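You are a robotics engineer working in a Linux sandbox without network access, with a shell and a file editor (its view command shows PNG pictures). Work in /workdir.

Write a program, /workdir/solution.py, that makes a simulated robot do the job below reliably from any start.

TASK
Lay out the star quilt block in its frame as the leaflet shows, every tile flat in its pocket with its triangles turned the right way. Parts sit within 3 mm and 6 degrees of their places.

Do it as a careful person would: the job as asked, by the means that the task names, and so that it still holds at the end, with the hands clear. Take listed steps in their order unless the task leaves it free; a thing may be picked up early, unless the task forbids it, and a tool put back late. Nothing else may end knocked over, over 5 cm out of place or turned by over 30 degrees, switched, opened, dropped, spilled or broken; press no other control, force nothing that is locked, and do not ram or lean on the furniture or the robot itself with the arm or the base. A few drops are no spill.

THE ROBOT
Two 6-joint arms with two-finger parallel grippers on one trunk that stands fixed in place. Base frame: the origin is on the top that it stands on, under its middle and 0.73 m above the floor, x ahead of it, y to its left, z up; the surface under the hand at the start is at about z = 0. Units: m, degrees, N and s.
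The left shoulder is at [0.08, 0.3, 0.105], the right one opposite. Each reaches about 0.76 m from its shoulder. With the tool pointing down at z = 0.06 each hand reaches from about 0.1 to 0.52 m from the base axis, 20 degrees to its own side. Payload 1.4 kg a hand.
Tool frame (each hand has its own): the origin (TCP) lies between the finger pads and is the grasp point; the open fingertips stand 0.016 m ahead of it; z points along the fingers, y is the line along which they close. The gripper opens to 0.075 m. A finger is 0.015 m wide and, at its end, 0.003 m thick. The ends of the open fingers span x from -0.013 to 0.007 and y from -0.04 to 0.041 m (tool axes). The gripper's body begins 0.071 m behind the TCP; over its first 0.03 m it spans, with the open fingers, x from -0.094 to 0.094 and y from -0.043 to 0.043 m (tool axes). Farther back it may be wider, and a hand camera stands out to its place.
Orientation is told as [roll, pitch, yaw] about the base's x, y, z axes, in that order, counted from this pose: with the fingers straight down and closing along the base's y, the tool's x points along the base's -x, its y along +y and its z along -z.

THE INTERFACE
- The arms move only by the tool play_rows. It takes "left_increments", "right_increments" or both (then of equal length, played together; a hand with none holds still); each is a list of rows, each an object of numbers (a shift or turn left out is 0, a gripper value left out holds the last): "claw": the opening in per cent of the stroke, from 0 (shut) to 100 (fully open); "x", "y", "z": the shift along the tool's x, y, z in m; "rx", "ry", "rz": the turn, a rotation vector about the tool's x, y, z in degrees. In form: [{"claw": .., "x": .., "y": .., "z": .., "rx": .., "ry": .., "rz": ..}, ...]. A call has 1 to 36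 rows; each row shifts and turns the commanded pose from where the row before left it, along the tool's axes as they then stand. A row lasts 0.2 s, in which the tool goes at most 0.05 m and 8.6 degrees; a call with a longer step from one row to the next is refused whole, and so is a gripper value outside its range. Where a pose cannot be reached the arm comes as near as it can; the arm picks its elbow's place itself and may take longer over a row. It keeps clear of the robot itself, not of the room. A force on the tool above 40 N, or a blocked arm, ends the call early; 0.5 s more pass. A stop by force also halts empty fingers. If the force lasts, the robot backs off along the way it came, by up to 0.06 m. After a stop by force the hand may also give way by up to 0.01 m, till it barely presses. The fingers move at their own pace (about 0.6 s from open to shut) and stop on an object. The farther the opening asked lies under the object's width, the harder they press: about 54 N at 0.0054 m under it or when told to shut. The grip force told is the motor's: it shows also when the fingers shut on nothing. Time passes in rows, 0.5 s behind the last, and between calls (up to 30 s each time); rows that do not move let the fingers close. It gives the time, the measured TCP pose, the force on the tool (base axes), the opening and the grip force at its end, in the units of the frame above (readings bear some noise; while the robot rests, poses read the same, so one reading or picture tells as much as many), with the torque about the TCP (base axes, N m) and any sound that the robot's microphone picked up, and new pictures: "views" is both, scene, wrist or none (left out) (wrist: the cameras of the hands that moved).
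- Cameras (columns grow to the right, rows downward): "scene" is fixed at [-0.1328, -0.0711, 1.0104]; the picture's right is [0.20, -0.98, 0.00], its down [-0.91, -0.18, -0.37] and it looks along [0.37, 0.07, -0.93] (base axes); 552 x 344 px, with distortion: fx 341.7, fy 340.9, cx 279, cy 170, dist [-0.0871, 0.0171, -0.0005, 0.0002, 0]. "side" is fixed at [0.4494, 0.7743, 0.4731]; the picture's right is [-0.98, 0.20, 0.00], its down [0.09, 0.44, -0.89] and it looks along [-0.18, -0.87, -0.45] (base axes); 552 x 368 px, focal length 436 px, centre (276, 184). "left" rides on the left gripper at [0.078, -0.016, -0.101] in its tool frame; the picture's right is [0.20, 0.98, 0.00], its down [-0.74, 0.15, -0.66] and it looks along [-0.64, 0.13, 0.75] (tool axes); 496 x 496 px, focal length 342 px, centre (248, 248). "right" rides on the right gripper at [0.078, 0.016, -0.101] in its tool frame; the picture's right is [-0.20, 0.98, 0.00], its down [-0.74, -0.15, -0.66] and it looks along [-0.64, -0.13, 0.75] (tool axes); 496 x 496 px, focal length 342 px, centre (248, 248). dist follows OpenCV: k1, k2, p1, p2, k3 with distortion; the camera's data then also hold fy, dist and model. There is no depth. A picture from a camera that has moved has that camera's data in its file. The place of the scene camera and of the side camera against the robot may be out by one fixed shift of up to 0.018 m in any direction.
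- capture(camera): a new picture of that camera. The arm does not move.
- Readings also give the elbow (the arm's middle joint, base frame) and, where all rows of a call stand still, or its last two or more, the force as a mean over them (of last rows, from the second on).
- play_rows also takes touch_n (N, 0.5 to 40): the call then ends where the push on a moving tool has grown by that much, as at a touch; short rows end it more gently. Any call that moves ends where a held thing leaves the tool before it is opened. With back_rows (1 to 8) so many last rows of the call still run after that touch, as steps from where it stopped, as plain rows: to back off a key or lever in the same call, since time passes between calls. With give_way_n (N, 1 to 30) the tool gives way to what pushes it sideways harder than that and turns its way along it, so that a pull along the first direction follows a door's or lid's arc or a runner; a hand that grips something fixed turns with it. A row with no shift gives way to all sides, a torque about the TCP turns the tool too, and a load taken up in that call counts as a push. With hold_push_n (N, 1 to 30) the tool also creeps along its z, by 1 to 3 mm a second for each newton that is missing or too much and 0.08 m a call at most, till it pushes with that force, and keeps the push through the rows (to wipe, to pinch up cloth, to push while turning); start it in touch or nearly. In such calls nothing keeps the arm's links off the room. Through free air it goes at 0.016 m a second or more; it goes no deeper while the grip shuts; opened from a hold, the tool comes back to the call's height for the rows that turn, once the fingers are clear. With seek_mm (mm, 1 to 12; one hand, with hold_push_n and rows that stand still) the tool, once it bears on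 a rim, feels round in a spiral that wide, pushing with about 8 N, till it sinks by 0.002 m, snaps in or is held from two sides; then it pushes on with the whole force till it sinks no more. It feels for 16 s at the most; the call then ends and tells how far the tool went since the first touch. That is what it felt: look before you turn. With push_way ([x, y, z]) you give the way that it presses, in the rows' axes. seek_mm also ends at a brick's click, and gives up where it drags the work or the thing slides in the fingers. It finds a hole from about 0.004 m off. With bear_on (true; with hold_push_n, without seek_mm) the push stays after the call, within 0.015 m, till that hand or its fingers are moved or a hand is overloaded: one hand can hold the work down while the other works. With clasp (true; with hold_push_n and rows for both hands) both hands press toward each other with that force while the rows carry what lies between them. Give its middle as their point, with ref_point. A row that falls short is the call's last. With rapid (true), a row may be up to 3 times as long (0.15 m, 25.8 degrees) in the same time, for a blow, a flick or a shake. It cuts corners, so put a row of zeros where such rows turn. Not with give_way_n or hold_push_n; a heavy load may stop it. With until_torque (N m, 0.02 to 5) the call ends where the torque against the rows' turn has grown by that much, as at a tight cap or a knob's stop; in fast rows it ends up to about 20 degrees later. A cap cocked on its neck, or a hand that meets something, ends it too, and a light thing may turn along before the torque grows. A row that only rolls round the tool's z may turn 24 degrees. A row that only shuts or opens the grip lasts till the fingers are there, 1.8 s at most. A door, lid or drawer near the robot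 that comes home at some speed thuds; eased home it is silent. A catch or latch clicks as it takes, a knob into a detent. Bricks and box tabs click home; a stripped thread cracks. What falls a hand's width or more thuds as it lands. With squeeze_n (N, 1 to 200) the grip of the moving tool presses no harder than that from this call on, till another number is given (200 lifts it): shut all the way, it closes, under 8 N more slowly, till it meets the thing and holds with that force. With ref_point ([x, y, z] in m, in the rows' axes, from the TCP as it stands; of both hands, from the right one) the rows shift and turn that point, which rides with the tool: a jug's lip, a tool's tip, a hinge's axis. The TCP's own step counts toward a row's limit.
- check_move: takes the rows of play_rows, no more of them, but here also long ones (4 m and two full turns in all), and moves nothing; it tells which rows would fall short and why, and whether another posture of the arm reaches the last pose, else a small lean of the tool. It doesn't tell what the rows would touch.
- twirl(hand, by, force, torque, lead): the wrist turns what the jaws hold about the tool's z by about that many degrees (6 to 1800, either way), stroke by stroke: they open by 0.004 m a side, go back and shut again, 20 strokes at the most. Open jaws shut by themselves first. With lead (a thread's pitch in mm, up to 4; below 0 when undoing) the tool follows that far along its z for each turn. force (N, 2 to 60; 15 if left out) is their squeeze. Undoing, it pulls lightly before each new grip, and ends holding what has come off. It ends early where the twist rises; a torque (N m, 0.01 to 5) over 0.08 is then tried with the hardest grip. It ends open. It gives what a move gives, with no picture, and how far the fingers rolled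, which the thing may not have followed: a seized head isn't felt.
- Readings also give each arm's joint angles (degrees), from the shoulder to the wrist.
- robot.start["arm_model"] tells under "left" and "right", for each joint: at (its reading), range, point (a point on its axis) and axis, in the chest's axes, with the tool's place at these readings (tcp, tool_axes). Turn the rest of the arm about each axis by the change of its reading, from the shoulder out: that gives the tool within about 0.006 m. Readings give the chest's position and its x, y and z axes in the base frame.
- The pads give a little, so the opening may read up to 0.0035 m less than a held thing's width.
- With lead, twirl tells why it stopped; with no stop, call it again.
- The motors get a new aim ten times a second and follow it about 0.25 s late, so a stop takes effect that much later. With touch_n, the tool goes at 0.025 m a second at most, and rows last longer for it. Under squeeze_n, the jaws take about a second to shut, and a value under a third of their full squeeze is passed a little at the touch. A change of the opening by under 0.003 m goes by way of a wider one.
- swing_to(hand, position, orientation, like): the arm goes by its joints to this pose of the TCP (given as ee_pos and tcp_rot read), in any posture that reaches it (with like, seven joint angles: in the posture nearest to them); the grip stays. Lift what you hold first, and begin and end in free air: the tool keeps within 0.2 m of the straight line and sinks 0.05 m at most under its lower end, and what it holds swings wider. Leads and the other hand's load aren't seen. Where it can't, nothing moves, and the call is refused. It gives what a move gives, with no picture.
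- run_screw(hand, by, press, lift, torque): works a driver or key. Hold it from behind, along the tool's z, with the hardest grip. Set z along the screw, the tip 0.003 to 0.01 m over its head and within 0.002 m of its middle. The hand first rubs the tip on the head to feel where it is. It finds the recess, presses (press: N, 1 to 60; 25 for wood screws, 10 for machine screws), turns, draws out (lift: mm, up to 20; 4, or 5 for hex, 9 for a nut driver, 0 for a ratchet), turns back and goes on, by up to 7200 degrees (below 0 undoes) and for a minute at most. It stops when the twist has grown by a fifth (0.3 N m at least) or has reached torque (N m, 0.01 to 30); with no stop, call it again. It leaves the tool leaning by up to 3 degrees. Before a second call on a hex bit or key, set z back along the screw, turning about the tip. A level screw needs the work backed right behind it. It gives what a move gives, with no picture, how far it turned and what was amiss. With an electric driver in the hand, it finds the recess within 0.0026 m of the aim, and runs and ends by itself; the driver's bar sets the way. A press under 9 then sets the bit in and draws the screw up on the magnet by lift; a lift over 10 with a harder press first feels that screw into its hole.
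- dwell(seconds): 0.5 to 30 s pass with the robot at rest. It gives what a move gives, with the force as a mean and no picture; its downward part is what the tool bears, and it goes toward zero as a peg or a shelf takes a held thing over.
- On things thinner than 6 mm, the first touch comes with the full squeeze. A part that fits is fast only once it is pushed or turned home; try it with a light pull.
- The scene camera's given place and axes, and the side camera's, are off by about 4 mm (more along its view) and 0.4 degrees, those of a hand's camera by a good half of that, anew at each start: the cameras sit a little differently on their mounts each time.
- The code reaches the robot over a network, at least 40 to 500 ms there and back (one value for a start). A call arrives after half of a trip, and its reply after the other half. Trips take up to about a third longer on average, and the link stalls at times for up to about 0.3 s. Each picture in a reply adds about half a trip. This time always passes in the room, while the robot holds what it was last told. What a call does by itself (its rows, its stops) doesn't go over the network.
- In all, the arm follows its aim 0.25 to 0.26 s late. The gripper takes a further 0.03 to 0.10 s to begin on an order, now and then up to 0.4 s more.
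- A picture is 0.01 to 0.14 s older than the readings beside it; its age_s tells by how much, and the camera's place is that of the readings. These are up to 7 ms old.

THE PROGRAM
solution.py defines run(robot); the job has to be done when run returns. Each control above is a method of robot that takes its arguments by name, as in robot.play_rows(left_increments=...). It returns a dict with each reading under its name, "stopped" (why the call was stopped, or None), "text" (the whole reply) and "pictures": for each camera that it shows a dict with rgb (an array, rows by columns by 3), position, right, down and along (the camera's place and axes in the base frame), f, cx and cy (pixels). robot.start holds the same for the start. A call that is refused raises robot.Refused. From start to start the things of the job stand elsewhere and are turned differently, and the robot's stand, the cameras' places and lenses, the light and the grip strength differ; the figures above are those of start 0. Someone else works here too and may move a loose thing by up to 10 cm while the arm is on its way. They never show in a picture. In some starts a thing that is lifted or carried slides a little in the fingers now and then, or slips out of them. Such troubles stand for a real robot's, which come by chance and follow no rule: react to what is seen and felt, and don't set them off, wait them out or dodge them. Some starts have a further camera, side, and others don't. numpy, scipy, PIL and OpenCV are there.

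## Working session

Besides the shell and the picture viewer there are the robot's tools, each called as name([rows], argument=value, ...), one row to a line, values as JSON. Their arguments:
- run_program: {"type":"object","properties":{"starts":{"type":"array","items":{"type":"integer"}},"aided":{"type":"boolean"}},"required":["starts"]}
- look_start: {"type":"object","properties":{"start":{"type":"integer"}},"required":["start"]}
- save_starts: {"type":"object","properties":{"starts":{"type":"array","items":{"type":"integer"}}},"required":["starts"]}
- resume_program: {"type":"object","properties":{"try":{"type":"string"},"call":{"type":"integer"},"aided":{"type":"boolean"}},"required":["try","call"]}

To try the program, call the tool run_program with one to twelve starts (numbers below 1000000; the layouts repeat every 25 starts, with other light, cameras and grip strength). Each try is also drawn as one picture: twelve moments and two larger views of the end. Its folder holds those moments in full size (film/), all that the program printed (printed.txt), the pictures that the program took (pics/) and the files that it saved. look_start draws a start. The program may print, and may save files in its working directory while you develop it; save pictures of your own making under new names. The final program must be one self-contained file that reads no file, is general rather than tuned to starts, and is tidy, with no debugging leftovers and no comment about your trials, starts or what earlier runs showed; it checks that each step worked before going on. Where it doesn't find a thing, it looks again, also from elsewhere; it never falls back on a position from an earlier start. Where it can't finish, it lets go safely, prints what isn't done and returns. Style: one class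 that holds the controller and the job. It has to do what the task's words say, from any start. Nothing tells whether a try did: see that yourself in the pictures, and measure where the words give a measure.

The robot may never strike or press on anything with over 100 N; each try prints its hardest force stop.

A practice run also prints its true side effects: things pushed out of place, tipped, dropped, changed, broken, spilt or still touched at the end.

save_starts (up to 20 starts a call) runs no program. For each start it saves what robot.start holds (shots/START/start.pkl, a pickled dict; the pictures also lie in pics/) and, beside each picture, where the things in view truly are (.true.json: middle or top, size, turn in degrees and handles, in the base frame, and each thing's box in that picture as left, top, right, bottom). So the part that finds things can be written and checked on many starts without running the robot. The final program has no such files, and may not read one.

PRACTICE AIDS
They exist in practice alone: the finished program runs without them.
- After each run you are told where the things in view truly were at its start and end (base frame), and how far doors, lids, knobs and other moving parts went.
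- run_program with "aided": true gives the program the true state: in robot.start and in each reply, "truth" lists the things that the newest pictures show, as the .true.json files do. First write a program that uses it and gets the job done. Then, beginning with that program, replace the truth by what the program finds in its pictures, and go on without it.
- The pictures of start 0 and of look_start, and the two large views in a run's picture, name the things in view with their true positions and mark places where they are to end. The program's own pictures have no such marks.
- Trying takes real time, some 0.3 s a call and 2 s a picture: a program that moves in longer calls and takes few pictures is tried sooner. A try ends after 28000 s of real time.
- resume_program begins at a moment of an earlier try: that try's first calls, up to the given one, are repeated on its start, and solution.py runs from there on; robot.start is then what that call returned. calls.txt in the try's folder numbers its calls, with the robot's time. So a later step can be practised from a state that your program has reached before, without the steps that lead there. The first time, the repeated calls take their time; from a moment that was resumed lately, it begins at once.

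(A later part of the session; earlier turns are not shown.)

```bash
cd /workdir && cat src/3see.py
```

```text
    # ------------------------------------------------------------------ pictures

    def view_of(self, picture, eye=None):
        """A picture with its camera model and the colour maps that the fits use."""
        if eye is None:
            axes = np.transpose([picture["right"], picture["down"], picture["along"]])
            eye = pose(Rotation.from_matrix(axes).as_matrix(), picture["position"])
        rgb = cv2.GaussianBlur(picture["rgb"].astype(np.float32), (0, 0), 0.7)
        log = np.log(rgb + 8)
        red, blue = log[..., 0] - log[..., 1], log[..., 2] - log[..., 1]
        colours = {"gold": ramp(-blue - 0.5 * np.abs(red), 0.53, 0.73) * ramp(red, -0.05, 0.05),
                   "green": ramp(np.minimum(-red, -blue), 0.16, 0.30),
                   "blue": ramp((blue - red) / 2, 0.15, 0.30)}
        free = np.zeros(rgb.shape[:2], np.float32)
        free[2:BODY_ROW, 2:-2], free[-2:] = 1, 0
        return Record(rgb=rgb, light=log.max(2), pale=log[..., 2], colours=colours, free=free, eye=eye, jaws=None,
                      focus=np.array([picture["f"], picture.get("fy", picture["f"])]),
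                      centre=np.array([picture["cx"], picture["cy"]]),
                      dist=np.array(picture.get("dist", np.zeros(5)), float))

    def project(self, view, points):
        local = (points - view.eye[:3, 3]) @ view.eye[:3, :3]
        xy = local[..., :2] / np.maximum(local[..., 2:], 1e-3)
        if view.dist.any():
            k1, k2, p1, p2, k3 = view.dist
            x, y = xy[..., 0], xy[..., 1]
            r = np.minimum(x * x + y * y, 1.5)
            xy = xy * (1 + r * (k1 + r * (k2 + r * k3)))[..., None] + np.stack(
                [2 * p1 * x * y + p2 * (r + 2 * x * x), p1 * (r + 2 * y * y) + 2 * p2 * x * y], -1)
        return xy * view.focus + view.centre

    def ground(self, view, uv, height):
        """Where the ray through a pixel meets the level plane at this height."""
        matrix = np.array([[view.focus[0], 0, view.centre[0]], [0, view.focus[1], view.centre[1]], [0, 0, 1]])
        xy = cv2.undistortPoints(np.array([[uv]], float), matrix, view.dist)[0, 0]
        ray = view.eye[:3, :3] @ np.r_[xy, 1]
        return view.eye[:3, 3] + ray * (height - view.eye[2, 3]) / min(ray[2], -0.05)

    def from_above(self, view, image, centre, size, step, height):
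        """The image as seen from straight above; rows run along x, columns along y."""
        x, y = (c + np.arange(-round(s / step), round(s / step) + 1) * step for c, s in zip(centre, size))
        points = np.stack(np.broadcast_arrays(x[:, None], y[None, :], height), -1)
        return sample(image, self.project(view, points)), x, y

    def mask_gripper(self, view, tool, opening):
        hidden = np.zeros(view.free.shape, np.uint8)
        for side in (1, -1):
            outline = (np.vstack([FINGER, FINGER_ROOT]) + [0, opening / 2, 0]) * [1, side, 1]
            cv2.fillPoly(hidden, [self.project(view, carry(tool, outline)).round().astype(np.int32)], 1)
        view.free = view.free * (1 - cv2.dilate(hidden, np.ones((7, 7), np.uint8)))

    def blot(self, view, image, T, margin):
        """Clear from an image the outline of a tile, grown by a margin."""
        corners = carry(T, CORNERS + margin * np.sign(CORNERS))
        if ((corners - view.eye[:3, 3]) @ view.eye[:3, 2]).min() > 0.02:
            cv2.fillConvexPoly(image, cv2.convexHull(self.project(view, corners).round().astype(np.int32)), 0)

    def shaded(self, view, points, boxes):
        """Which points lie behind one of these boxes (pose, half size), as the camera sees them."""
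        hit = np.zeros(len(points), bool)
        for box, half in boxes:
            back = inverse(box)
            eye = carry(back, view.eye[:3, 3])
            way = carry(back, points) - eye
            way[np.abs(way) < 1e-9] = 1e-9
            low, high = (-half - 0.001 - eye) / way, (half + 0.001 - eye) / way
            enter, leave = np.minimum(low, high).max(1), np.maximum(low, high).min(1)
            hit |= (enter < leave) & (enter < 0.985) & (leave > 0)
        return hit

    # ------------------------------------------------------------------ edge fitting

    def marks(self, points, along, outward, tint, weight=1.0, group=-1, lenience=0.0):
        """Rows of edge marks: place, direction, side, the colour step towards that side, weight, a group
        whose colour step is taken from the picture (-1: as given), and how much any other near edge counts."""
        parts = [np.broadcast_to(part, (len(points), 3)) for part in (points, along, outward, tint)]
        return np.column_stack(parts + [np.broadcast_to(part, len(points)) for part in (weight, group, lenience)])

    def seek_edges(self, view, T, marks, reach):
        """For each mark: the pixel of the nearest matching edge, its normal and its weight."""
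        points = carry(T, marks[:, :3])
        uv = self.project(view, points)
        along = self.project(view, points + 1e-4 * marks[:, 3:6] @ T[:3, :3].T) - uv
        outward = self.project(view, points + 1e-4 * marks[:, 6:9] @ T[:3, :3].T) - uv
        along /= np.linalg.norm(along, axis=1, keepdims=True) + 1e-12
        normal = along[:, ::-1] * [-1, 1]
        normal *= np.where((normal * outward).sum(1) < 0, -1, 1)[:, None]
        steps = np.arange(-reach - 1, reach + 1.1, 0.5)
        line = uv[:, None] + steps[:, None] * normal[:, None]
        profile = sum(sample(view.rgb, line + shift * along[:, None]) for shift in (-1.5, 0, 1.5)) / 3
        clear = sample(view.free, line) > 0.99
        tint = marks[:, 9:12].copy()
        rise = profile[:, steps >= 1.5][:, :4].mean(1) - profile[:, steps <= -1.5][:, -4:].mean(1)
        for group in np.unique(marks[marks[:, 13] >= 0, 13]):
            members = marks[:, 13] == group
            if (members & clear.all(1)).any():
                tint[members] = np.median(rise[members & clear.all(1)], axis=0)
        tint /= np.linalg.norm(tint, axis=1, keepdims=True) + 1e-9
        change = (profile[:, 2:] - profile[:, :-2]) * (clear[:, 2:] & clear[:, :-2])[..., None]
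        slope = (change * tint[:, None]).sum(2)
        if reach <= 2:
            slope = np.maximum(slope, marks[:, 14:] * np.linalg.norm(change, axis=2))
        steps = steps[1:-1]
        rows = np.arange(len(marks))
        peak = 1 + (slope * (1 - 0.35 * (steps / (reach + 1)) ** 2))[:, 1:-1].argmax(1)
        before, top, after = (slope[rows, peak + k] for k in (-1, 0, 1))
        offset = steps[peak] + 0.25 * np.clip((after - before) / (2 * top - before - after + 1e-6), -2, 2)
        contrast = top / (profile[rows, peak + 1].mean(1) + 20)
        seen = clear[:, np.abs(np.r_[-99, steps, 99]) <= 1.5].all(1)
        weight = marks[:, 12] * ramp(contrast, 0.02, 0.08) * seen * (top >= np.maximum(before, after))
        return uv + offset[:, None] * normal, normal, weight, marks[:, 12] * seen

    def align(self, view, prior, cov, marks_at, reaches, pivot=None, first=None):
        """Fit a pose to the picture's edges. The prior has this covariance about the pivot."""
        pivot = prior[:3, 3] if pivot is None else pivot
        step = np.zeros(6) if first is None else gap(pose(at=pivot), first @ inverse(prior) @ pose(at=pivot))
        trust = total = np.linalg.inv(cov)
        support = seen = 0.0
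        for reach in reaches:
            T = nudged(prior, step, pivot)
            marks = marks_at(T)
            if len(marks) < 6:
                break
            target, normal, weight, visible = self.seek_edges(view, T, marks, reach)
            for scale in np.array([0.8, 0.5, 0.35, 0.35]) * reach:
                points = carry(nudged(prior, step, pivot), marks[:, :3])
                uv = self.project(view, points)
                miss = ((uv - target) * normal).sum(1)
                pull = np.stack([((self.project(view, points + 1e-5 * axis) - uv) * normal).sum(1) * 1e5
                                 for axis in np.eye(3)], 1)
                slope = np.hstack([pull, np.cross(points - pivot - step[:3], pull)])
                share = weight / (1 + (miss / scale) ** 2) ** 2 / max(0.5 * reach - 0.5, 0.5) ** 2
                total = slope.T @ (slope * share[:, None]) + trust
                step = step - np.linalg.solve(total, slope.T @ (share * miss) + trust @ step)
            support, seen = (weight * (np.abs(miss) < 1.3)).sum(), visible.sum()
        return Record(pose=nudged(prior, step, pivot), step=step, cov=np.linalg.inv(total),
                      support=support, share=support / max(seen, 1e-6), lacking=seen - support,
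                      strain=step @ trust @ step)

    def finger_marks(self, opening):
        marks = []
        for side in (1, -1):
            outline = (FINGER + [0, opening / 2, 0]) * [1, side, 1]
            outward = np.array([[0, 1, 0], [0, 1, 0], [0, 0, 1], [0, -1, 0.3], [0, -1, 0]]) * [1, side, 1]
            for a, b, count, out in zip(outline, outline[1:], (8, 10, 2, 4, 12), outward):
                points = np.linspace(a, b, count + 2)[1:-1]
                marks.append(self.marks(points, (b - a) / np.linalg.norm(b - a), out, (1, 1, 1)))
        return np.vstack(marks)

    def fit_mount(self, arm, picture):
        """Find where the camera sits on the hand from the fingers' outline; keep the best finding."""
        view, marks = self.view_of(picture, arm.bracket), self.finger_marks(arm.opening)
        fit = self.align(view, np.eye(4), spread(2.5, 0.2), lambda T: marks, (12, 8, 5, 3, 2, 2),
                         pivot=arm.bracket[:3, 3])
        if fit.support > arm.mount_support:
            arm.mount, arm.mount_support = inverse(fit.pose) @ arm.bracket, fit.support
            view.eye = arm.mount
            self.mask_gripper(view, np.eye(4), arm.opening)
            arm.window = view

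    # ------------------------------------------------------------------ tiles

    def face_labels(self, colour, eye, up, least):
        """What each face shows to cameras at these places (tile axes). Thin faces count as unseen,
        and the felt of the flanks and the back shows its colour only where it faces up."""
        way = eye[..., None, :] - FACE_NORMALS * HALF
        facing = (way * FACE_NORMALS).sum(-1) / np.linalg.norm(way, axis=-1)
        labels = np.where(up @ FACE_NORMALS.T > 0.6, PRINT, FLANK)
        labels[..., :2] = PRINT, PRINT if colour == "green" else CREAM
        return np.where(facing * 2 * HALF[2] > least, labels, OUTSIDE)

    def tile_scores(self, view, colour, turns, places, blur):
        """How well tiles at these poses match the picture, judged `blur` metres either side of each edge."""
        maps = np.dstack([view.colours[colour], view.light, view.pale, view.free])
        uv = self.project(view, np.einsum("mij,kj->mki", turns, np.vstack([CORNERS, SPOTS])) + places[:, None])
        eye = np.einsum("mji,mj->mi", turns, view.eye[:3, 3] - places)
        labels = self.face_labels(colour, eye, turns[:, 2], 0.7 * blur)
        left, right = labels[:, EDGES[:, 2], None], labels[:, EDGES[:, 3], None]
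        start, way = uv[:, EDGES[:, 0]], uv[:, EDGES[:, 1]] - uv[:, EDGES[:, 0]]
        length = np.linalg.norm(way, axis=-1, keepdims=True) + 1e-6
        width = np.maximum(blur * view.focus[0] / np.linalg.norm(eye, axis=1), 1.0)
        across = (way[..., ::-1] * [1, -1] / length * width[:, None, None])[:, :, None]
        line = start[:, :, None] + np.linspace(0.14, 0.86, 5)[:, None] * way[:, :, None]
        across = across * np.where(left > right, 1, -1)[..., None]
        inner, outer = np.maximum(left, right), np.minimum(left, right)
        a, b = sample(maps, line + across), sample(maps, line - across)
        dye, shade = a[..., 0] - b[..., 0], a[..., 1] - b[..., 1]
        own = np.where(inner == PRINT, a[..., 0], 1 - a[..., 0])
        score = np.select([outer == FLANK, inner == PRINT, inner == CREAM],
                          [own * ramp(shade, 0, 0.3), dye, own * ramp(np.abs(a[..., 2] - b[..., 2]), -0.03, 0.25)],
                          np.maximum(dye, ramp(-shade, 0, 0.3)))
        weight = length * (left != right) * np.array([0, 0.4, 0.7, 1])[inner]
        seen = a[..., 3] * b[..., 3]
        total = 5 * weight.sum((1, 2)) + 1e-6
        edges = (weight * (seen * score + (1 - seen) * 0.45)).sum((1, 2)) / total
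        spots = sample(maps, uv[:, 8:])
        inside, tried = spots[..., 0].copy(), np.repeat(labels > FLANK, 4, 1)
        if colour != "green":
            inside[:, 4:8] = 1 - np.maximum(inside[:, 4:8], ramp(
                spots[:, :4, 1].mean(1, keepdims=True) - spots[:, 4:8, 1], 0.0, 0.25))
        inside = (tried * (spots[..., 3] * inside + (1 - spots[..., 3]) * 0.7)).sum(1) / (tried.sum(1) + 1e-6)
        return 0.7 * edges + 0.3 * (2 * inside - 1), (weight * seen).sum((1, 2)) / total

    def search_tile(self, view, colour, prior, cov, count=500, rounds=7):
        """An annealed random search for a tile's pose around a prior."""
        root, trust = np.linalg.cholesky(cov), np.linalg.inv(cov)
        pixel = np.linalg.norm(prior[:3, 3] - view.eye[:3, 3]) / view.focus[0]
        wide = min(np.sqrt(max(cov[0, 0], cov[1, 1])) * 0.5, 0.005)
        steps = self.random.standard_normal((3 * count, 6)) @ root.T
        steps[0] = 0
        for blur in np.geomspace(max(wide, 1.5 * pixel), max(0.0009, pixel), rounds):
            turns = spin(steps[:, 3:] * [1, 1, 0]) @ spin(steps[:, 3:] * [0, 0, 1]) @ prior[:3, :3]
            scores, seen = self.tile_scores(view, colour, turns, prior[:3, 3] + steps[:, :3], blur)
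            best = np.argsort(0.004 * ((steps @ trust) * steps).sum(1) - scores)[:count // 16]
            top = best[0]
            found = Record(pose=pose(turns[top], prior[:3, 3] + steps[top, :3]), score=scores[top], seen=seen[top])
            limit = np.minimum(np.sqrt(np.diag(cov)) * 0.5, 0.45 * blur * np.array([1, 1, 1, 50, 50, 40]))
            noise = self.random.standard_normal((count, 6)) * limit
            sight = prior[:3, 3] - view.eye[:3, 3]
            noise[:, :3] += noise[:, 2:3] * np.r_[sight[:2] / min(sight[2], -0.05), 0]
            noise[:len(best)] = 0
            steps = steps[np.resize(best, count)] + noise
        return found

    def tile_marks(self, view, colour, T, others=(), count=14):
        labels = self.face_labels(colour, carry(inverse(T), view.eye[:3, 3]), T[2, :3], 0.0006)
        marks = [np.zeros((0, 15))]
        for index, (a, b, left, right) in enumerate(EDGES):
            inner, outer = sorted((labels[left], labels[right]), reverse=True)
            if inner == outer:
                continue
            points = np.linspace(CORNERS[a], CORNERS[b], (count // 2 if index >= 9 else count) + 2)[1:-1]
            along = (CORNERS[b] - CORNERS[a]) / np.linalg.norm(CORNERS[b] - CORNERS[a])
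            outward = np.cross(along, FACE_NORMALS[left] if labels[left] == inner else -FACE_NORMALS[right])
            known = outer == FLANK or (inner, outer) == (PRINT, OUTSIDE)
            marks.append(self.marks(points, along, outward, FADE[colour] if inner == PRINT else (-1, -1, -1),
                                    0.3 if inner == FLANK else 0.7, -1 if known else index, 0.7))
        marks = np.vstack(marks)
        if view.jaws is not None:
            into = inverse(view.jaws) @ T
            points, outward = carry(into, marks[:, :3]), marks[:, 6:9] @ into[1, :3]
            pressed = (np.abs(outward) > 0.9) & (points[:, 0] < FINGER[:, 0].max()) & (marks[:, 2] > 0.009)
            marks[pressed, :3] -= PAD_GIVE * marks[pressed, 6:9]
        return marks[~self.shaded(view, carry(T, marks[:, :3]), others)]

    def fit_tile(self, view, colour, prior, cov, others=()):
        """A tile's pose in a hand camera's picture, with a score from 0 to 1."""
        found = self.search_tile(view, colour, prior, cov)
        centre = nudged(prior, np.r_[0, 0, 0, 0, 0, yaw_of(found.pose @ inverse(prior))])
        return self.refine_tile(view, colour, centre, cov, others, found.pose)

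    def fit_fallen(self, view, colour, place, others):
        """A tile's pose when it may lean, lie on top of others, stand on a flank or lie on its face."""
        guesses = [(np.eye(3), 18, height, 0.01) for height in (0.024, 0.035, 0.046)]
        guesses += [(spin([np.pi, 0, 0]), 15, height, 0.01) for height in (0.022, 0.04)]
        guesses += [(spin([np.pi / 2, 0, 0]) @ spin([0, 0, k * np.pi / 2]), 5, 0.036, 0.02) for k in range(4)]
        sight, fits = place - view.eye[:3, 3], []
        for turn, tilt, height, half in guesses:
            top = place + sight * (height + half - place[2]) / sight[2]
            found = self.search_tile(view, colour, pose(turn, top - [0, 0, half]),
                                     spread([12, 12, 7], [tilt, tilt, 150]), count=800, rounds=9)
            fit = self.refine_tile(view, colour, found.pose, spread([4, 4, 6], 8), others)
            unsteady = wrap(tilt_of(fit.pose), np.pi / 2) / (45 * DEG)
            fit.merit -= 0.1 * (tilt_of(fit.pose) > 50 * DEG) + 0.15 * unsteady ** 2
            fits.append(fit)
        return max(fits, key=lambda fit: fit.merit)

    def print_side(self, view, T):
        """A green tile's pose, turned over if the dots of its print show that it lies the other way up."""
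        eye = carry(inverse(T), view.eye[:3, 3])
        run = np.linspace(-0.017, 0.017, 35)
        face = np.stack(np.broadcast_arrays(run[:, None], run, np.sign(eye[2]) * HALF[2]), -1)
        uv = self.project(view, carry(T, face))
        light, clear = sample(view.light, uv), sample(view.free, uv) > 0.99
        if np.linalg.norm(eye) > 0.23 or abs(eye[2]) < 0.3 * np.linalg.norm(eye) or clear.mean() < 0.7:
            return T
        dotted = np.percentile((light - cv2.blur(light, (9, 9)))[clear], 96) > 0.11
        return T if dotted == (eye[2] > 0) else T @ pose(spin([np.pi, 0, 0]))

    def refine_tile(self, view, colour, prior, cov, others=(), first=None):
        fit = self.align(view, prior, cov, lambda T: self.tile_marks(view, colour, T, others),
                         (4, 3, 2, 2), first=first)
        pixel = np.linalg.norm(fit.pose[:3, 3] - view.eye[:3, 3]) / view.focus[0]
        scores, seen = self.tile_scores(view, colour, fit.pose[None, :3, :3], fit.pose[None, :3, 3],
                                        max(0.0012, 2 * pixel))
        fit.score, fit.seen = scores[0], seen[0]
        fit.merit = fit.score + fit.share
        fit.good = fit.score > 0.55 and fit.share > 0.6 and fit.merit > 1.25 and fit.seen > 0.65
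        return fit

    # ------------------------------------------------------------------ frame

    def bar_marks(self, view, T):
        """The edges of the white bars that the camera can see."""
        eye = carry(inverse(T), view.eye[:3, 3])
        run = np.add.outer(np.arange(4) - 1.5, np.linspace(-0.36, 0.36, 6)).ravel() * PITCH
        marks = []
        for axis in (0, 1):
            across, along = np.eye(3)[axis], np.eye(3)[1 - axis]
            for side in (1, -1):
                for middle in (-PITCH, 0, PITCH):
                    half, height = max(BAR, key=lambda c: (side * (middle - eye[axis]) + c[0]) / (eye[2] - c[1]))
                    points = np.outer(run, along) + (middle + side * half) * across + [0, 0, height]
                    marks.append(self.marks(points, along, side * across, (-0.3, -0.5, -1)))
        return np.vstack(marks)

    def find_frame(self, view):
        """The frame's pose in a picture from the scene camera, with a score from 0 to 1."""
        step = 0.003
        image, x, y = self.from_above(view, view.pale, (0.3, 0), (0.27, 0.54), step, BAR[0][1])
        image = np.clip(image - cv2.GaussianBlur(image, (0, 0), 5), -0.25, 0.25)
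        grid = np.stack(np.meshgrid(*[np.arange(-38, 39) * step] * 2, [0], indexing="ij"), -1)[:, :, 0]
        best = Record(score=-1)
        for yaw in np.arange(-42, 45, 3) * DEG:
            local = np.abs(grid @ spin([0, 0, yaw]))[..., :2]
            off = np.minimum(local, np.abs(local - PITCH)).min(-1)
            template = np.exp(-(off / 0.005) ** 2) * (local.max(-1) < 2 * PITCH)
            scores = cv2.matchTemplate(image, template.astype(np.float32), cv2.TM_CCOEFF_NORMED)
            row, column = np.unravel_index(scores.argmax(), scores.shape)
            if scores[row, column] > best.score:
                best = Record(score=scores[row, column], pose=flat(x[row + 38], y[column + 38], 0, yaw))
        best.pose = self.align(view, best.pose, spread([3, 3, 0.01], [0.01, 0.01, 2]),
                               lambda T: self.bar_marks(view, T), (2, 2, 2)).pose
        return best
```

```bash
cd /workdir && cat src/4world.py
```

```text
    # ------------------------------------------------------------------ what is where

    def new_pocket(self, row, column):
        colour, corner = PATTERN[row][column].split()
        return Record(colour=colour, row=row, column=column, trouble=np.zeros((2, 4, len(STYLES))),
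                      seat=flat((1.5 - row) * PITCH, (1.5 - column) * PITCH, SEAT, QUARTERS[corner] * np.pi / 2))

    def new_tile(self, colour, T):
        tile = Record(colour=colour, pose=T, rough=True, pocket=None, seat=None, misses=0, play=0.0, weight=0.0,
                      trouble=np.zeros((2, 4, len(STYLES))), snags=np.zeros((2, 4, len(HOLDS))))
        self.tiles.append(tile)
        return tile

    def forget(self, tile):
        self.tiles = [other for other in self.tiles if other is not tile]

    def knows(self, tile):
        return any(other is tile for other in self.tiles)

    def frame(self):
        return flat(self.belief[-3], self.belief[-2], 0, self.belief[-1])

    def open_pockets(self, colour):
        return [pocket for pocket in self.pockets
                if pocket.colour == colour and not any(tile.pocket is pocket for tile in self.tiles)]

    def loose(self, colour=None):
        return [tile for tile in self.tiles if tile.pocket is None and colour in (None, tile.colour)]

    def lacking(self, colour):
        """How many tiles of this colour are neither placed nor known to lie somewhere."""
        held = [arm for arm in self.arms if arm.held and arm.held.colour == colour]
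        return len(self.open_pockets(colour)) - len(self.loose(colour)) - len(held)

    def over_frame(self, place, margin):
        return np.abs(carry(inverse(self.frame()), place)[:2]).max() < FRAME_BOX[0] + margin

    def strays(self):
        """The loose tiles that lie on the frame or on others, or don't lie flat; the highest first."""
        strays = [tile for tile in self.loose() if tilt_of(tile.pose) > STEEP
                  or self.over_frame(tile.pose[:3, 3], 0.012)
                  or any(tile.pose[2, 3] > other.pose[2, 3] + 0.014 for other in self.blockers(tile.pose, tile))]
        return sorted(strays, key=lambda tile: -tile.pose[2, 3])

    def update_tile(self, view, tile, fit):
        """Record a tile's measured pose, and whether that is its place in the block."""
        T = self.print_side(view, fit.pose) if tile.colour == "green" and self.wary else fit.pose
        if apart(tile.pose, T) > 0.015:
            tile.trouble[:] = tile.snags[:] = 0
        tile.pose = flat(*T[:3, 3], yaw_of(T)) if tilt_of(T) < 3.5 * DEG else T
        tile.rough, tile.misses, tile.pocket = False, 0, None
        for pocket in self.open_pockets(tile.colour):
            off = inverse(self.frame() @ pocket.seat) @ T
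            turn = wrap(yaw_of(off), np.pi / 2 if tile.colour == "green" else 2 * np.pi)
            if view.located and np.abs(off[:3, 3]).max() < 0.008 and abs(turn) < 5 * DEG and tilt_of(off) < 4 * DEG:
                self.test_seat(view, tile, pocket)

    def lies_at(self, view, colour, seat, boxes):
        """A tile's small offset from a seat, or None if it does not lie flat there. A picture tells
        distance poorly, so the fit is first slid along the line of sight to the seat's height."""
        snug = self.refine_tile(view, colour, seat, spread([0.4, 0.4, 0.15], [0.1, 0.1, 0.7]), boxes)
        free = self.refine_tile(view, colour, snug.pose, spread([2, 2, 3], 3), boxes)
        sight = free.pose[:3, 3] - view.eye[:3, 3]
        slide = (seat[2, 3] - free.pose[2, 3]) / sight[2]
        off = inverse(seat) @ nudged(free.pose, np.r_[slide * sight, 0, 0, 0])
        flat_in = abs(slide) < 0.025 and tilt_of(off) < 3.3 * DEG and np.abs(off[:2, 3]).max() < 0.002
        if flat_in and snug.score > 0.5 and max(snug.share, free.share) > 0.68:
            off = inverse(seat) @ snug.pose
            return np.clip(np.r_[off[:2, 3], yaw_of(off)], -PLAY, PLAY)
        return None

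    def test_seat(self, view, tile, pocket):
        """Count the tile as placed if it lies flat in this pocket, and average its play there."""
        seat = self.frame() @ pocket.seat
        play = self.lies_at(view, tile.colour, seat, self.boxes_near(seat, tile))
        if play is not None:
            weight = (0.15 / np.linalg.norm(seat[:3, 3] - view.eye[:3, 3])) ** 4
            tile.play = (tile.play * tile.weight + play * weight) / (tile.weight + weight)
            tile.weight = min(tile.weight + weight, 1.0)
            tile.pocket, tile.seat = pocket, pocket.seat @ flat(*tile.play[:2], 0, tile.play[2])
            tile.pose, tile.misses = self.frame() @ tile.seat, 0
        return play is not None

    def boxes_near(self, T, skip=None):
        """What may hide a part of a tile at this pose."""
        near = [tile for tile in self.tiles if tile is not skip
                and 0.02 < np.hypot(apart(tile.pose, T), 1.3 * (tile.pose[2, 3] - T[2, 3])) < 0.1]
        return [(self.frame(), FRAME_BOX)] + [(tile.pose, HALF) for tile in near]

    def behind_leaflet(self, view, place):
        eye, place = carry(inverse(self.bench), np.array([view.eye[:3, 3], place]))
        before, after = (point[0] - LEAFLET_FOOT - LEAFLET_SLOPE * point[2] for point in (eye, place))
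        return after > 0 > before and abs((eye + (place - eye) * before / (before - after))[1]) < LEAFLET_HALF + 0.005

    def patches(self, view, colour):
        """Places where this colour shows and no known tile accounts for it, the largest first."""
        mask = ((view.colours[colour] > 0.5) & (view.free > 0.5)).astype(np.uint8)
        near = view.eye[2, 3] < 0.6
        if near:
            mask = cv2.morphologyEx(mask, cv2.MORPH_OPEN, np.ones((5, 5), np.uint8))
        for _ in range(12):
            for tile in self.tiles:
                if tile.colour == colour:
                    self.blot(view, mask, tile.pose, 0.008 if tile.rough else 0.005)
            count, _, stats, centres = cv2.connectedComponentsWithStats(mask, connectivity=4)
            found = []
            for index in range(1, count):
                place = self.ground(view, centres[index] + 0.5, 0.043)
                if not self.over_frame(place, 0):
                    place = self.ground(view, centres[index] + 0.5, 0.027)
                distance = np.linalg.norm(place - view.eye[:3, 3])
                area = stats[index, cv2.CC_STAT_AREA] * (distance / view.focus[0]) ** 2
                reach = min(np.hypot(*(place - arm.points[0])[:2]) for arm in self.arms)
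                if (area > 2.2e-4 and reach < 0.56 and place[0] > 0.04 and (distance < 0.34 or not near)
                        and not self.behind_leaflet(view, place)):
                    found.append((area, tuple(place)))
            if not found:
                return
            place = raised(flat(*max(found)[1], 0), -0.008)
            yield place
            self.blot(view, mask, place, 0)

    def add_rough(self, colour, T):
        """Remember a likely tile, unless the place is taken or has proved empty."""
        taken = any(apart(tile.pose, T) < 0.035 for tile in self.tiles)
        if not taken and not any(dud == colour and apart(place, T) < 0.02 for dud, place in self.duds):
            self.new_tile(colour, T)

    def survey(self, picture):
        """Add the tiles that a picture from the scene camera shows."""
        view = self.view_of(picture)
        view.eye = self.scene_fix @ view.eye
        for colour in COLOURS:
            for place in self.patches(view, colour):
                found = self.search_tile(view, colour, place, spread([9, 9, 0.1], [0.1, 0.1, 150]))
                if found.score > 0.4:
                    self.add_rough(colour, found.pose)

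    def frame_marks(self, view, frame):
        """The visible edges of the bars and of the placed tiles' tops, in the frame's axes."""
        bars = self.bar_marks(view, frame)
        near = [tile for tile in self.tiles if apart(tile.pose, frame) < 0.2]
        marks = [bars[~self.shaded(view, carry(frame, bars[:, :3]), [(tile.pose, HALF) for tile in near])]]
        for index, tile in enumerate(near):
            if tile.pocket:
                own = self.tile_marks(view, tile.colour, tile.pose, count=6)
                own = own[own[:, 2] > HALF[2] - 1e-4]
                own[:, :9] = (own[:, :9].reshape(-1, 3) @ tile.seat[:3, :3].T).reshape(-1, 9)
                own[:, :3] += tile.seat[:3, 3]
                own[own[:, 13] >= 0, 13] += len(EDGES) * index
                marks.append(own)
        marks = np.vstack(marks)
        uv = self.project(view, carry(frame, marks[:, :3]))
        return marks[(np.abs(uv - view.centre) < 2 * view.centre).all(1)]

    def match_frame(self, view, cov, pivot):
        """Fit the frame to a hand camera's picture. When unsure, try many starts and whole-pocket shifts."""
        frame = self.frame()
        marks = self.frame_marks(view, frame)

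        def fit(first, reaches):
            return self.align(view, frame, cov, lambda T: marks, reaches, pivot, first)

        def merit(found):
            return found.support - 0.7 * found.lacking - found.strain

        if max(cov[0, 0], cov[1, 1]) < 0.003 ** 2:
            return max((fit(frame, (5, 3, 2, 2)), fit(frame, (12, 7, 4, 2, 2))), key=merit)
        starts = self.random.multivariate_normal(np.zeros(6), cov, 12) * np.linspace(0, 1, 12)[:, None]
        best = max((fit(nudged(frame, step, pivot), (22, 14, 8, 4, 2, 2)) for step in starts), key=merit)
        for _ in range(2):
            best = max((fit(best.pose @ flat(x, y, 0, 0), (8, 4, 2, 2))
                        for x in (0, -PITCH, PITCH) for y in (0, -PITCH, PITCH)), key=merit)
        return best

    def locate(self, arm, view):
        """Learn the hand's true pose and the frame's from a picture. False if the frame does not show."""
        pivot = self.tool(arm)[:3, 3]
        slopes = np.zeros((6, len(self.belief)))
        slopes[:, arm.part] = -self.error_slopes(arm, arm.joints[None])[0]
        slopes[:2, -3:-1] = np.eye(2)
        slopes[:, -1] = *np.cross([0, 0, 1], pivot - self.frame()[:3, 3]), 0, 0, 1
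        pushed = np.diag(np.r_[np.zeros(len(self.belief) - 3), FRAME_DOUBT ** 2])
        for doubt in (self.doubt, self.doubt + pushed):
            cov = slopes @ doubt @ slopes.T + spread(0.3, 0.05)
            fit = self.match_frame(view, cov, pivot)
            if fit.support + fit.lacking < (15 if cov[0, 0] + cov[1, 1] < 0.003 ** 2 else 40):
                return False
            if fit.share > 0.55 and fit.strain < 40:
                gain = doubt @ slopes.T @ np.linalg.inv(cov)
                self.belief = self.belief + gain @ fit.step
                self.doubt = doubt - gain @ (cov - fit.cov) @ gain.T
                view.eye = self.tool(arm) @ arm.mount
                for tile in self.tiles:
                    if tile.pocket:
                        tile.pose = self.frame() @ tile.seat
                return True
        return False

    def in_sight(self, view, tile):
        top = carry(tile.pose, CORNERS)[np.argsort(heights(tile.pose))[4:]]
        points = np.vstack([top + share * (top.mean(0) - top) for share in (0, 0.4, 0.8)])
        clear = sample(view.free, self.project(view, points)) > 0.99
        clear &= ~self.shaded(view, points, self.boxes_near(tile.pose, tile))
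        near = np.linalg.norm(tile.pose[:3, 3] - view.eye[:3, 3]) < (0.23 if tile.pocket else 0.3)
        return near and clear[:4].sum() >= 3 and clear[4:].all() and (view.located or not tile.pocket)

    def second_thought(self, view, colour, T, fit, boxes):
        """After a mishap, a poor fit near this pose gives way to a clearly better one in any attitude."""
        around = self.project(view, T[:3, 3] + SQUARE * [0.016, 0.016, 0.005])
        if self.wary and (fit.share < 0.8 or not fit.good) and (sample(view.free, around) > 0.99).all():
            fallen = self.fit_fallen(view, colour, T[:3, 3] + [0, 0, 0.008], boxes)
            if fallen.good and apart(fallen.pose, T) < 0.04 and (fallen.merit > fit.merit + 0.1 or not fit.good):
                return fallen
        return fit

    def recheck(self, view, tile):
        """Measure a known tile again; forget it if it is no longer there."""
        if tile.pocket and self.test_seat(view, tile, tile.pocket):
            return True
        boxes = self.boxes_near(tile.pose, tile)
        fit = None if tile.rough else self.refine_tile(view, tile.colour, tile.pose, spread([2, 2, 3], 4), boxes)
        if fit is None or fit.share < 0.8 or not fit.good:
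            wide = self.fit_tile(view, tile.colour, tile.pose, spread([10, 10, 6], [7, 7, 150]), boxes)
            fit = wide if fit is None or wide.merit > fit.merit + 0.1 else fit
        fit = self.second_thought(view, tile.colour, tile.pose, fit, boxes)
        if fit.good:
            self.update_tile(view, tile, fit)
        elif fit.score < 0.3 or tile.misses >= 2:
            self.forget(tile)
        else:
            tile.misses += 1
        return fit.good

    def refresh(self, view):
        """Bring the list of tiles up to date with a hand camera's picture; gives those that were measured."""
        measured = [tile for tile in self.tiles if self.in_sight(view, tile) and self.recheck(view, tile)]
        for colour in COLOURS:
            for place in self.patches(view, colour):
                boxes = self.boxes_near(place)
                fit = self.fit_tile(view, colour, raised(place, 0.003), spread([12, 12, 9], [8, 8, 150]), boxes)
                fit = self.second_thought(view, colour, place, fit, boxes)
                if fit.good:
                    same = [tile for tile in self.loose(colour) if apart(tile.pose, fit.pose) < 0.03]
                    measured.append(same[0] if same else self.new_tile(colour, fit.pose))
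                    self.update_tile(view, measured[-1], fit)
                elif self.lacking(colour) > 0 and fit.score > 0.3:
                    self.add_rough(colour, place)
        for tile in measured:
            for other in self.loose():
                if (np.linalg.norm(gap(tile.pose, other.pose)[:3] * [1, 1, 2.5]) < 0.035
                        and not any(other is seen for seen in measured)):
                    self.forget(other)
        return measured

    def fit_held(self, arm, view):
        """Measure how the tile sits between the fingers."""
        held, tool = arm.held, self.tool(arm)
        axes, boxes = np.kron(np.eye(2), tool[:3, :3]), self.boxes_near(tool)
        last = tool @ held.grip
        centred = tool @ pose(held.grip[:3, :3], held.grip[:3, 3] * [1, 0, 1])
        view.jaws = tool
        fit = self.refine_tile(view, held.colour, centred, axes @ spread([2, 0.6, 2], [1, 3, 1]) @ axes.T, boxes, last)
        for cov in (spread([2.5, 0.7, 2.5], [1.5, 3, 2]), spread([8, 1, 6], [7, 15, 10])):
            if fit.share < 0.75:
                wide = self.fit_tile(view, held.colour, centred, axes @ cov @ axes.T, boxes)
                fit = wide if wide.merit > fit.merit + 0.05 else fit
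        view.jaws, held.sure = None, fit.score > 0.35 and fit.share > 0.6
        if held.sure:
            held.grip = inverse(tool) @ fit.pose
        self.blot(view, view.free, tool @ held.grip, 0.0015)

    def look(self, arm):
        """Take a picture with a hand's camera and learn all that it shows."""
        picture = self.robot.capture(camera=arm.hand)["pictures"][arm.hand]
        if arm.looks < 6 and arm.opening > STROKE - 0.003:
            self.fit_mount(arm, picture)
        tool = self.tool(arm)
        view = self.view_of(picture, tool @ arm.mount)
        if arm.held:
            self.fit_held(arm, view)
        self.mask_gripper(view, tool, arm.opening)
        view.located = self.locate(arm, view)
        arm.looks += view.located
        view.measured = self.refresh(view) if arm.looks and self.scene_fix is not None else []
        return view
```

```bash
cd /workdir && cat src/5plan.py; cat dev/tail.py dev/build.sh dev/sub.py
```

```text
    # ------------------------------------------------------------------ planning

    def new_grasps(self):
        """Tool poses in a tile's axes, by quarter turn and style."""
        return np.array([[flat(0, 0, 0.006 * abs(np.sin(lean * DEG)) + 0.001, (90 * quarter + skew) * DEG)
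                          @ pose(DOWN) @ pose(spin([0, lean * DEG, 0]), (-aside, 0, 0)) @ pose(at=(0, 0, -FINGERTIP))
                          for lean, aside, skew, _ in STYLES] for quarter in range(4)])

    def new_holds(self):
        """Tool poses all round a tile, in its axes, by quarter turn and hold."""
        return np.array([[flat(0, 0, 0.001, quarter * np.pi / 2) @ pose(DOWN, (along, 0, 0))
                          @ pose(spin([0, lean, 0])) @ pose(at=(0, 0, -FINGERTIP - back))
                          for lean, along, back in HOLDS] for quarter in range(4)])

    def grasps_at(self, T):
        """All grasps of a tile at this pose. The cramped styles take no account of its tilt."""
        return np.where(CRAMPED[:, None, None], flat(*T[:3, 3], yaw_of(T)), T) @ self.grasps

    def aloft(self, tools):
        return raised(tools, self.road() - tools[..., 2, 3] - FINGERTIP * tools[..., 2, 2])

    def hull(self, opening):
        half = np.vstack([FINGER_HULL + [0, opening / 2, 0], BODY_HULL])
        return np.vstack([half, half * [1, -1, 1]])

    def room_around(self, arm, tools):
        """The hand's distance from the leaflet, the walls and the mast at each of these poses."""
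        bearing = self.polar(arm, tools)[:, 1, None] + np.array([-25, 0, 25]) * DEG
        motor = carry(tools, WRIST[None] + [0, 0, -0.135]) + 0.095 * np.stack(
            [np.cos(bearing), np.sin(bearing), 0 * bearing], -1)
        points = np.concatenate([carry(tools, self.hull(STROKE)), motor], 1)
        room = np.linalg.norm(points[..., :2] - MAST, axis=-1) - 0.025
        if self.bench is not None:
            x, y, z = np.moveaxis(carry(inverse(self.bench), points), -1, 0)
            front = (LEAFLET_FOOT + LEAFLET_SLOPE * z - x) / np.hypot(1, LEAFLET_SLOPE)
            leaflet = np.max([front, np.abs(y) - LEAFLET_HALF, z - LEAFLET_TOP], 0)
            room = np.min([room, leaflet, BACK_WALL - x, y - SIDE_WALL], 0)
        return room.min(1)

    def finger_room(self, tools, opening, skip=None):
        """The hand's distance from the table, the board, the frame and the other tiles."""
        points = carry(tools, self.hull(opening))
        boxes = [(self.bench, BOARD_BOX), (self.frame(), FRAME_BOX)]
        boxes += [(tile.pose, HALF + 0.002 * tile.rough) for tile in self.tiles
                  if tile is not skip and apart(tools, tile.pose).min() < 0.16]
        return np.min([points[..., 2]] + [above_box(carry(inverse(T), points), half) for T, half in boxes], 0).min(1)

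    def reach_costs(self, arm, tools):
        """How awkward it is for an arm to take these poses and to lift from them."""
        costs = np.full(len(tools), NEVER)
        polar = self.polar(arm, tools)
        likely = (polar[:, 0] < 0.58) & (np.abs(polar[:, 3]) < 130 * DEG)
        if likely.any():
            both = np.concatenate([tools[likely], self.aloft(tools[likely])])
            joints = self.solve(arm, both)[1].reshape(2, -1).min(0)
            room = self.room_around(arm, both).reshape(2, -1).min(0)
            costs[likely] = (1.5 * ramp(-joints, -10 * DEG, -2 * DEG) + ramp(-room, -0.03, -0.01)
                             + 2 * ramp(-polar[likely, 0], -0.2, -0.12) + NEVER * ((joints < 2 * DEG) | (room < 0.006)))
        return costs

    def crowding(self, tools, skip=None):
        """The cost of what stands near the fingers at these poses."""
        tight, wide = (self.finger_room(tools, opening, skip) for opening in (0.049, 0.057))
        return ramp(-wide, -0.002, 0.002) + 12 * ramp(-tight, -0.0005, 0.004) + NEVER * (tight < -0.008)

    def grasp_costs(self, places, skips):
        """Costs by arm, place, quarter turn and style of holding a tile at these poses."""
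        tools = np.array([self.grasps_at(T).reshape(-1, 4, 4) for T in places])
        crowding = np.array([self.crowding(some, skip) for some, skip in zip(tools, skips)])
        costs = np.array([self.reach_costs(arm, tools.reshape(-1, 4, 4)) for arm in self.arms]) + crowding.ravel()
        return costs.reshape(2, len(places), 4, len(STYLES)) + np.array(STYLES)[:, 3]

    def blockers(self, T, skip=None, room=0.046):
        return [tile for tile in self.loose() if tile is not skip and apart(tile.pose, T) < room]

    def spots(self, room=0.066):
        """Free, flat places where a tile can be put down to be gripped anew."""
        spots = [flat(x, side * y, BOARD_BOX[2] + HALF[2], 0)
                 for x in (-0.08, -0.04, 0, 0.04, 0.08) for y in (0.165, 0.205, 0.245, 0.285) for side in (1, -1)]
        spots += [flat(-0.17, y, HALF[2], 0) for y in np.arange(-0.28, 0.29, 0.04)]
        spots = [self.bench @ spot for spot in spots]
        return [spot for spot in spots if not self.blockers(spot, room=room) and not self.over_frame(spot[:3, 3], 0.04)]

    def legs(self, first, second, turns):
        """The cheapest single carry between two sets of places, for each of these quarter turns on the way:
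        its cost and its (arm, quarter, style), by first place, second place and turn."""
        both = np.stack([first[:, :, None] + np.roll(second, -turn, 2)[:, None] for turn in turns], 3)
        both = np.moveaxis(both, 0, 3)
        flat_costs = both.reshape(both.shape[:3] + (-1,))
        return flat_costs.min(3), np.stack(np.unravel_index(flat_costs.argmin(3), both.shape[3:]), -1)

    def pick_costs(self, tiles):
        costs = self.grasp_costs([tile.pose for tile in tiles], tiles)
        costs += np.stack([tile.trouble + 0.3 * tile.rough + tile.misses for tile in tiles], 1)
        return costs + 0.2 * np.array([arm.parked for arm in self.arms])[:, None, None, None]

    def new_move(self, tile, choice, place, turn, pocket=None):
        arm, quarter, style = choice
        return Record(tile=tile, arm=self.arms[arm], choice=tuple(choice), trouble=tile.trouble,
                      hold=self.grasps[quarter, style], level=CRAMPED[style], skew=STYLES[style][2] != 0,
                      pocket=pocket, turn=turn, place=place @ flat(0, 0, 0, turn * np.pi / 2))

    def clear_away(self, tile):
        """A move that takes a stray tile to a free spot, by a hold that lets it be turned onto its back."""
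        tools = (tile.pose @ self.holds).reshape(-1, 4, 4)
        lean, along, back = np.tile(HOLDS, (4, 1)).T
        slant = tilt_of(tools @ pose(DOWN))
        usable = slant < 46 * DEG
        costs = np.full((2, len(tools)), NEVER)
        costs[:, usable] = [self.reach_costs(arm, tools[usable]) for arm in self.arms]
        costs[:, usable] += self.crowding(tools[usable], tile)
        left_over = np.maximum(np.abs(lean) - 30 * DEG, 0)
        costs += (slant / (35 * DEG)) ** 2 + left_over / (12 * DEG) + 40 * np.abs(along) + 150 * back
        costs = costs.reshape(tile.snags.shape) + tile.snags
        choice = np.unravel_index(costs.argmin(), costs.shape)
        if costs[choice] >= NEVER:
            return None
        return Record(tile=tile, arm=self.arms[choice[0]], choice=choice, trouble=tile.snags,
                      hold=self.holds[choice[1:]], level=False, skew=False, pocket=None, place=None)

    def choose(self, colour):
        """The next carry: strays first; else share the tiles out among the pockets, and begin with the easiest."""
        strays = self.strays()
        self.wary |= bool(strays)
        for tile in strays:
            move = self.clear_away(tile) if tile.snags.sum() < 5 * NEVER else None
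            if move:
                return move
        tiles = [tile for tile in self.loose(colour) if tilt_of(tile.pose) < STEEP]
        pockets = [pocket for pocket in self.open_pockets(colour) if not self.blockers(self.frame() @ pocket.seat)]
        if not tiles or not pockets:
            return None
        picking = self.pick_costs(tiles)
        placing = self.grasp_costs([self.frame() @ pocket.seat for pocket in pockets], [None] * len(pockets))
        placing += np.stack([pocket.trouble for pocket in pockets], 1) + NEVER * CRAMPED
        turns = range(4) if colour == "green" else [0]
        direct, direct_choice = self.legs(picking, placing, turns)
        costs, spots = direct.min(2), self.spots()
        pairs = linear_sum_assignment(costs)
        if costs[pairs].max() > REGRIP and spots:
            resting = self.grasp_costs(spots, [None] * len(spots))
            out, out_choice = self.legs(picking, resting, range(4))
            onward = np.stack([self.legs(np.roll(resting, -turn, 2), placing, turns)[0].min(2) for turn in range(4)], 1)
            detours = out[..., None] + onward + REGRIP
            costs = np.minimum(costs, detours.min((1, 2)))
            pairs = linear_sum_assignment(costs)
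        tile, pocket = np.transpose(pairs)[np.argmin(costs[pairs])]
        if costs[tile, pocket] >= NEVER:
            return None
        if costs[tile, pocket] == direct[tile, pocket].min():
            turn = direct[tile, pocket].argmin()
            return self.new_move(tiles[tile], direct_choice[tile, pocket, turn], pockets[pocket].seat, turn,
                                 pockets[pocket])
        spot, turn = np.unravel_index(detours[tile, :, :, pocket].argmin(), detours.shape[1:3])
        return self.new_move(tiles[tile], out_choice[tile, spot, turn], spots[spot], turn)

    def restings(self, grip, spots):
        """Tool poses, turned and leant in many ways, at which a tile in this grip just touches these spots."""
        tools = pose(np.array([spin([0, 0, yaw * DEG]) @ DOWN @ spin([0, lean * DEG, 0])
                               for yaw in range(0, 360, 45) for lean in range(-40, 41, 10)]))
        tools[:, :2, 3] -= (tools @ grip)[:, :2, 3]
        tools = raised(tools, -HALF[2] - heights(tools @ grip).min(1))
        return np.array([spot @ tools for spot in spots]).reshape(-1, 4, 4)

    def vantages(self, arm, points, rolls):
        """Poses from which the hand's camera sees these points, the best first."""
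        bearing = np.arctan2(*(points.mean(0) - arm.points[0])[1::-1])
        tools = np.array([self.from_polar(arm, [radius, bearing + aside * DEG, height, roll * DEG, 0, 0])
                          for radius in np.arange(0.22, 0.49, 0.04) for aside in range(-24, 25, 8)
                          for height in self.road() + np.array([0.017, 0.047]) for roll in rolls])
        local = np.array([carry(inverse(T), points) for T in tools])
        near = ramp(-np.linalg.norm(local - arm.mount[:3, 3], axis=-1), -0.4, -0.25)
        seen = (sample(arm.window.free, self.project(arm.window, local)) * near).mean(1)
        seen *= (self.solve(arm, tools)[1] > 6 * DEG) & (self.room_around(arm, tools) > 0.03)
        return [tools[index] for index in np.argsort(-seen)[:4] if seen[index] > 0.1]



# ---- dev tail
import pickle, time, traceback
LOG = []
NOTES = []
def say(*a):
    NOTES.append('%d ' % len(LOG) + ' '.join(str(x) for x in a))
def mm(v): return np.round(np.asarray(v) * 1000, 1)
def twist(v): return np.round(np.asarray(v) * np.r_[[1000] * 3, [1 / DEG] * 3], 1)
def brief(T): return '(%.1f %.1f %.1f y%.1f t%.1f)' % (*(T[:3, 3] * 1000), yaw_of(T) / DEG, tilt_of(T) / DEG)

class Logged:
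    def __init__(s, robot):
        s.r = robot; s.start = robot.start; s.Refused = robot.Refused; LOG.append(('start', {}, robot.start))
    def __getattr__(s, name):
        def call(**k):
            o = getattr(s.r, name)(**k)
            c = dict(o); c['pictures'] = {n: dict(p, rgb=cv2.imencode('.png', p['rgb'])[1]) for n, p in o.get('pictures', {}).items()}
            LOG.append((name, k, c))
            if o.get('stopped'): say('STOPPED', o['stopped'])
            if name == 'play_rows' and 'out of reach' in o['text']: say('SHORT', [l for l in o['text'].split('\n') if 'out of reach' in l])
            return o
        return call

class Dev(QuiltBlock):
    LIMIT = 10 ** 9
    DROPS = 0
    MOST = 3
    def play(s, arm, path, pace=0.03, opening=None):
        if s.DROPS and arm.held and arm.opening > 0.037 and opening is None and getattr(s, 'dropped', 0) < s.MOST and not s.wary:
            rows = s.rows(arm.aim, path, pace, 7.5 * DEG)
            dice = np.random.default_rng(int(abs(arm.read[0, 3]) * 1e4) + len(LOG))
            hit = np.nonzero(dice.random(len(rows)) < s.DROPS * (1 if pace == 0.03 else 0.3) * (2 if s.over_frame(path[-1][:3, 3], 0.02) else 1) * np.linspace(0.3, 1.7, len(rows)))[0]
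            if len(hit) and hit[0] < 33:
                k = int(hit[0]); rows = [dict(r) for r in rows[:k + 2]]; rows[k]['claw'] = 72; rows[k].setdefault('x', 0)
                s.dropped = getattr(s, 'dropped', 0) + 1
                s.note(s.robot.play_rows(**{arm.hand + '_increments': rows})); say('  INJECTED DROP', k, brief(s.tool(arm)))
                s.shift_up = s.robot.play_rows(**{arm.hand + '_increments': [{'z': -0.012}, {'z': -0.012}, {'x': 0}, {'claw': 40}]}); s.note(s.shift_up)
                arm.aim, arm.parked = arm.read, False
                return False
        return super().play(arm, path, pace, opening)
    def choose(s, colour):
        t = time.process_time(); m = super().choose(colour)
        if m: say('PLAN', colour, m.arm.hand, brief(m.tile.pose), 'rough' * m.tile.rough, 'wary' * s.wary, 'grasp', m.choice[1], STYLES[m.choice[2]][:3] if m.place is not None else ('STRAY', np.round(HOLDS[m.choice[2]] / [DEG, 1e-3, 1e-3])), '->', (m.pocket.row, m.pocket.column) if m.pocket else '' if m.place is None else brief(m.place), 'cpu %.1f' % (time.process_time() - t))
        else: say('PLAN', colour, None, len(s.loose(colour)))
        return m
    def carry_out(s, m):
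        s.count = getattr(s, 'count', 0) + 1
        if s.count > s.LIMIT or len(LOG) > 1500: raise s.robot.Refused('limit')
        super().carry_out(m)
    def match_frame(s, view, cov, pivot):
        f = super().match_frame(view, cov, pivot); s.ff = f; return f
    def look(s, arm):
        t = time.process_time(); v = super().look(arm); f = s.ff
        say('  look', arm.hand, 'loc' if v.located else 'NOLOC', 'sup %.0f/%.2f strain %.0f' % (f.support, f.share, f.strain), twist(f.step), 'meas', len(v.measured), 'tiles', len(s.tiles),
            ('held %s %s' % (arm.held.sure, brief(inverse(s.frame()) @ s.tool(arm) @ arm.held.grip))) if arm.held else '', 'cpu %.1f' % (time.process_time() - t))
        return v
    def settle(s, arm, goal, **k):
        n = len(LOG); r = super().settle(arm, goal, **k); say('    settle', r, len(LOG) - n, twist(gap(s.tool(arm), goal))); return r
    def lower(s, arm, goal):
        n = len(LOG); super().lower(arm, goal); say('    lower', len(LOG) - n, twist(gap(s.tool(arm), goal)), 'press', mm(gap(arm.aim, arm.read)[:3]), LOG[-1][2].get(arm.hand + '_ft_force'))
    def pick(s, m):
        r = super().pick(m); say(' pick', r, 'width', m.arm.opening); return r
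    def insert(s, m):
        r = super().insert(m); say(' insert', r); return r
    def let_go(s, arm):
        t = super().let_go(arm); say(' let go', brief(inverse(s.frame()) @ t.pose), 'seated' if t.pocket else 'loose', 'known' if s.knows(t) else 'UNKNOWN'); return t
    def take_bearings(s):
        r = super().take_bearings(); say('FRAME', brief(s.bench), 'fix', mm(s.scene_fix[:3, 3]), [len(s.loose(c)) for c in COLOURS]); return r

def run(robot):
    try:
        Dev(Logged(robot)).run()
    except Exception:
        say(traceback.format_exc()); print(traceback.format_exc()[-700:])
    finally:
        pickle.dump(LOG, open('log.pkl', 'wb')); open('notes.txt', 'w').write('\n'.join(NOTES) + '\n')
#!/bin/bash
cd /workdir; cat src/[1-6]*.py > solution.py
if [ "$1" = dev ]; then cat dev/tail.py >> solution.py; [ -n "$2" ] && echo "Dev.LIMIT = $2" >> solution.py; fi
python -m py_compile solution.py && wc -l solution.py
def sub(f,a,b):
    f='/workdir/src/'+f; s=open(f).read(); assert s.count(a)==1,(f,a,s.count(a)); open(f,'w').write(s.replace(a,b))
```

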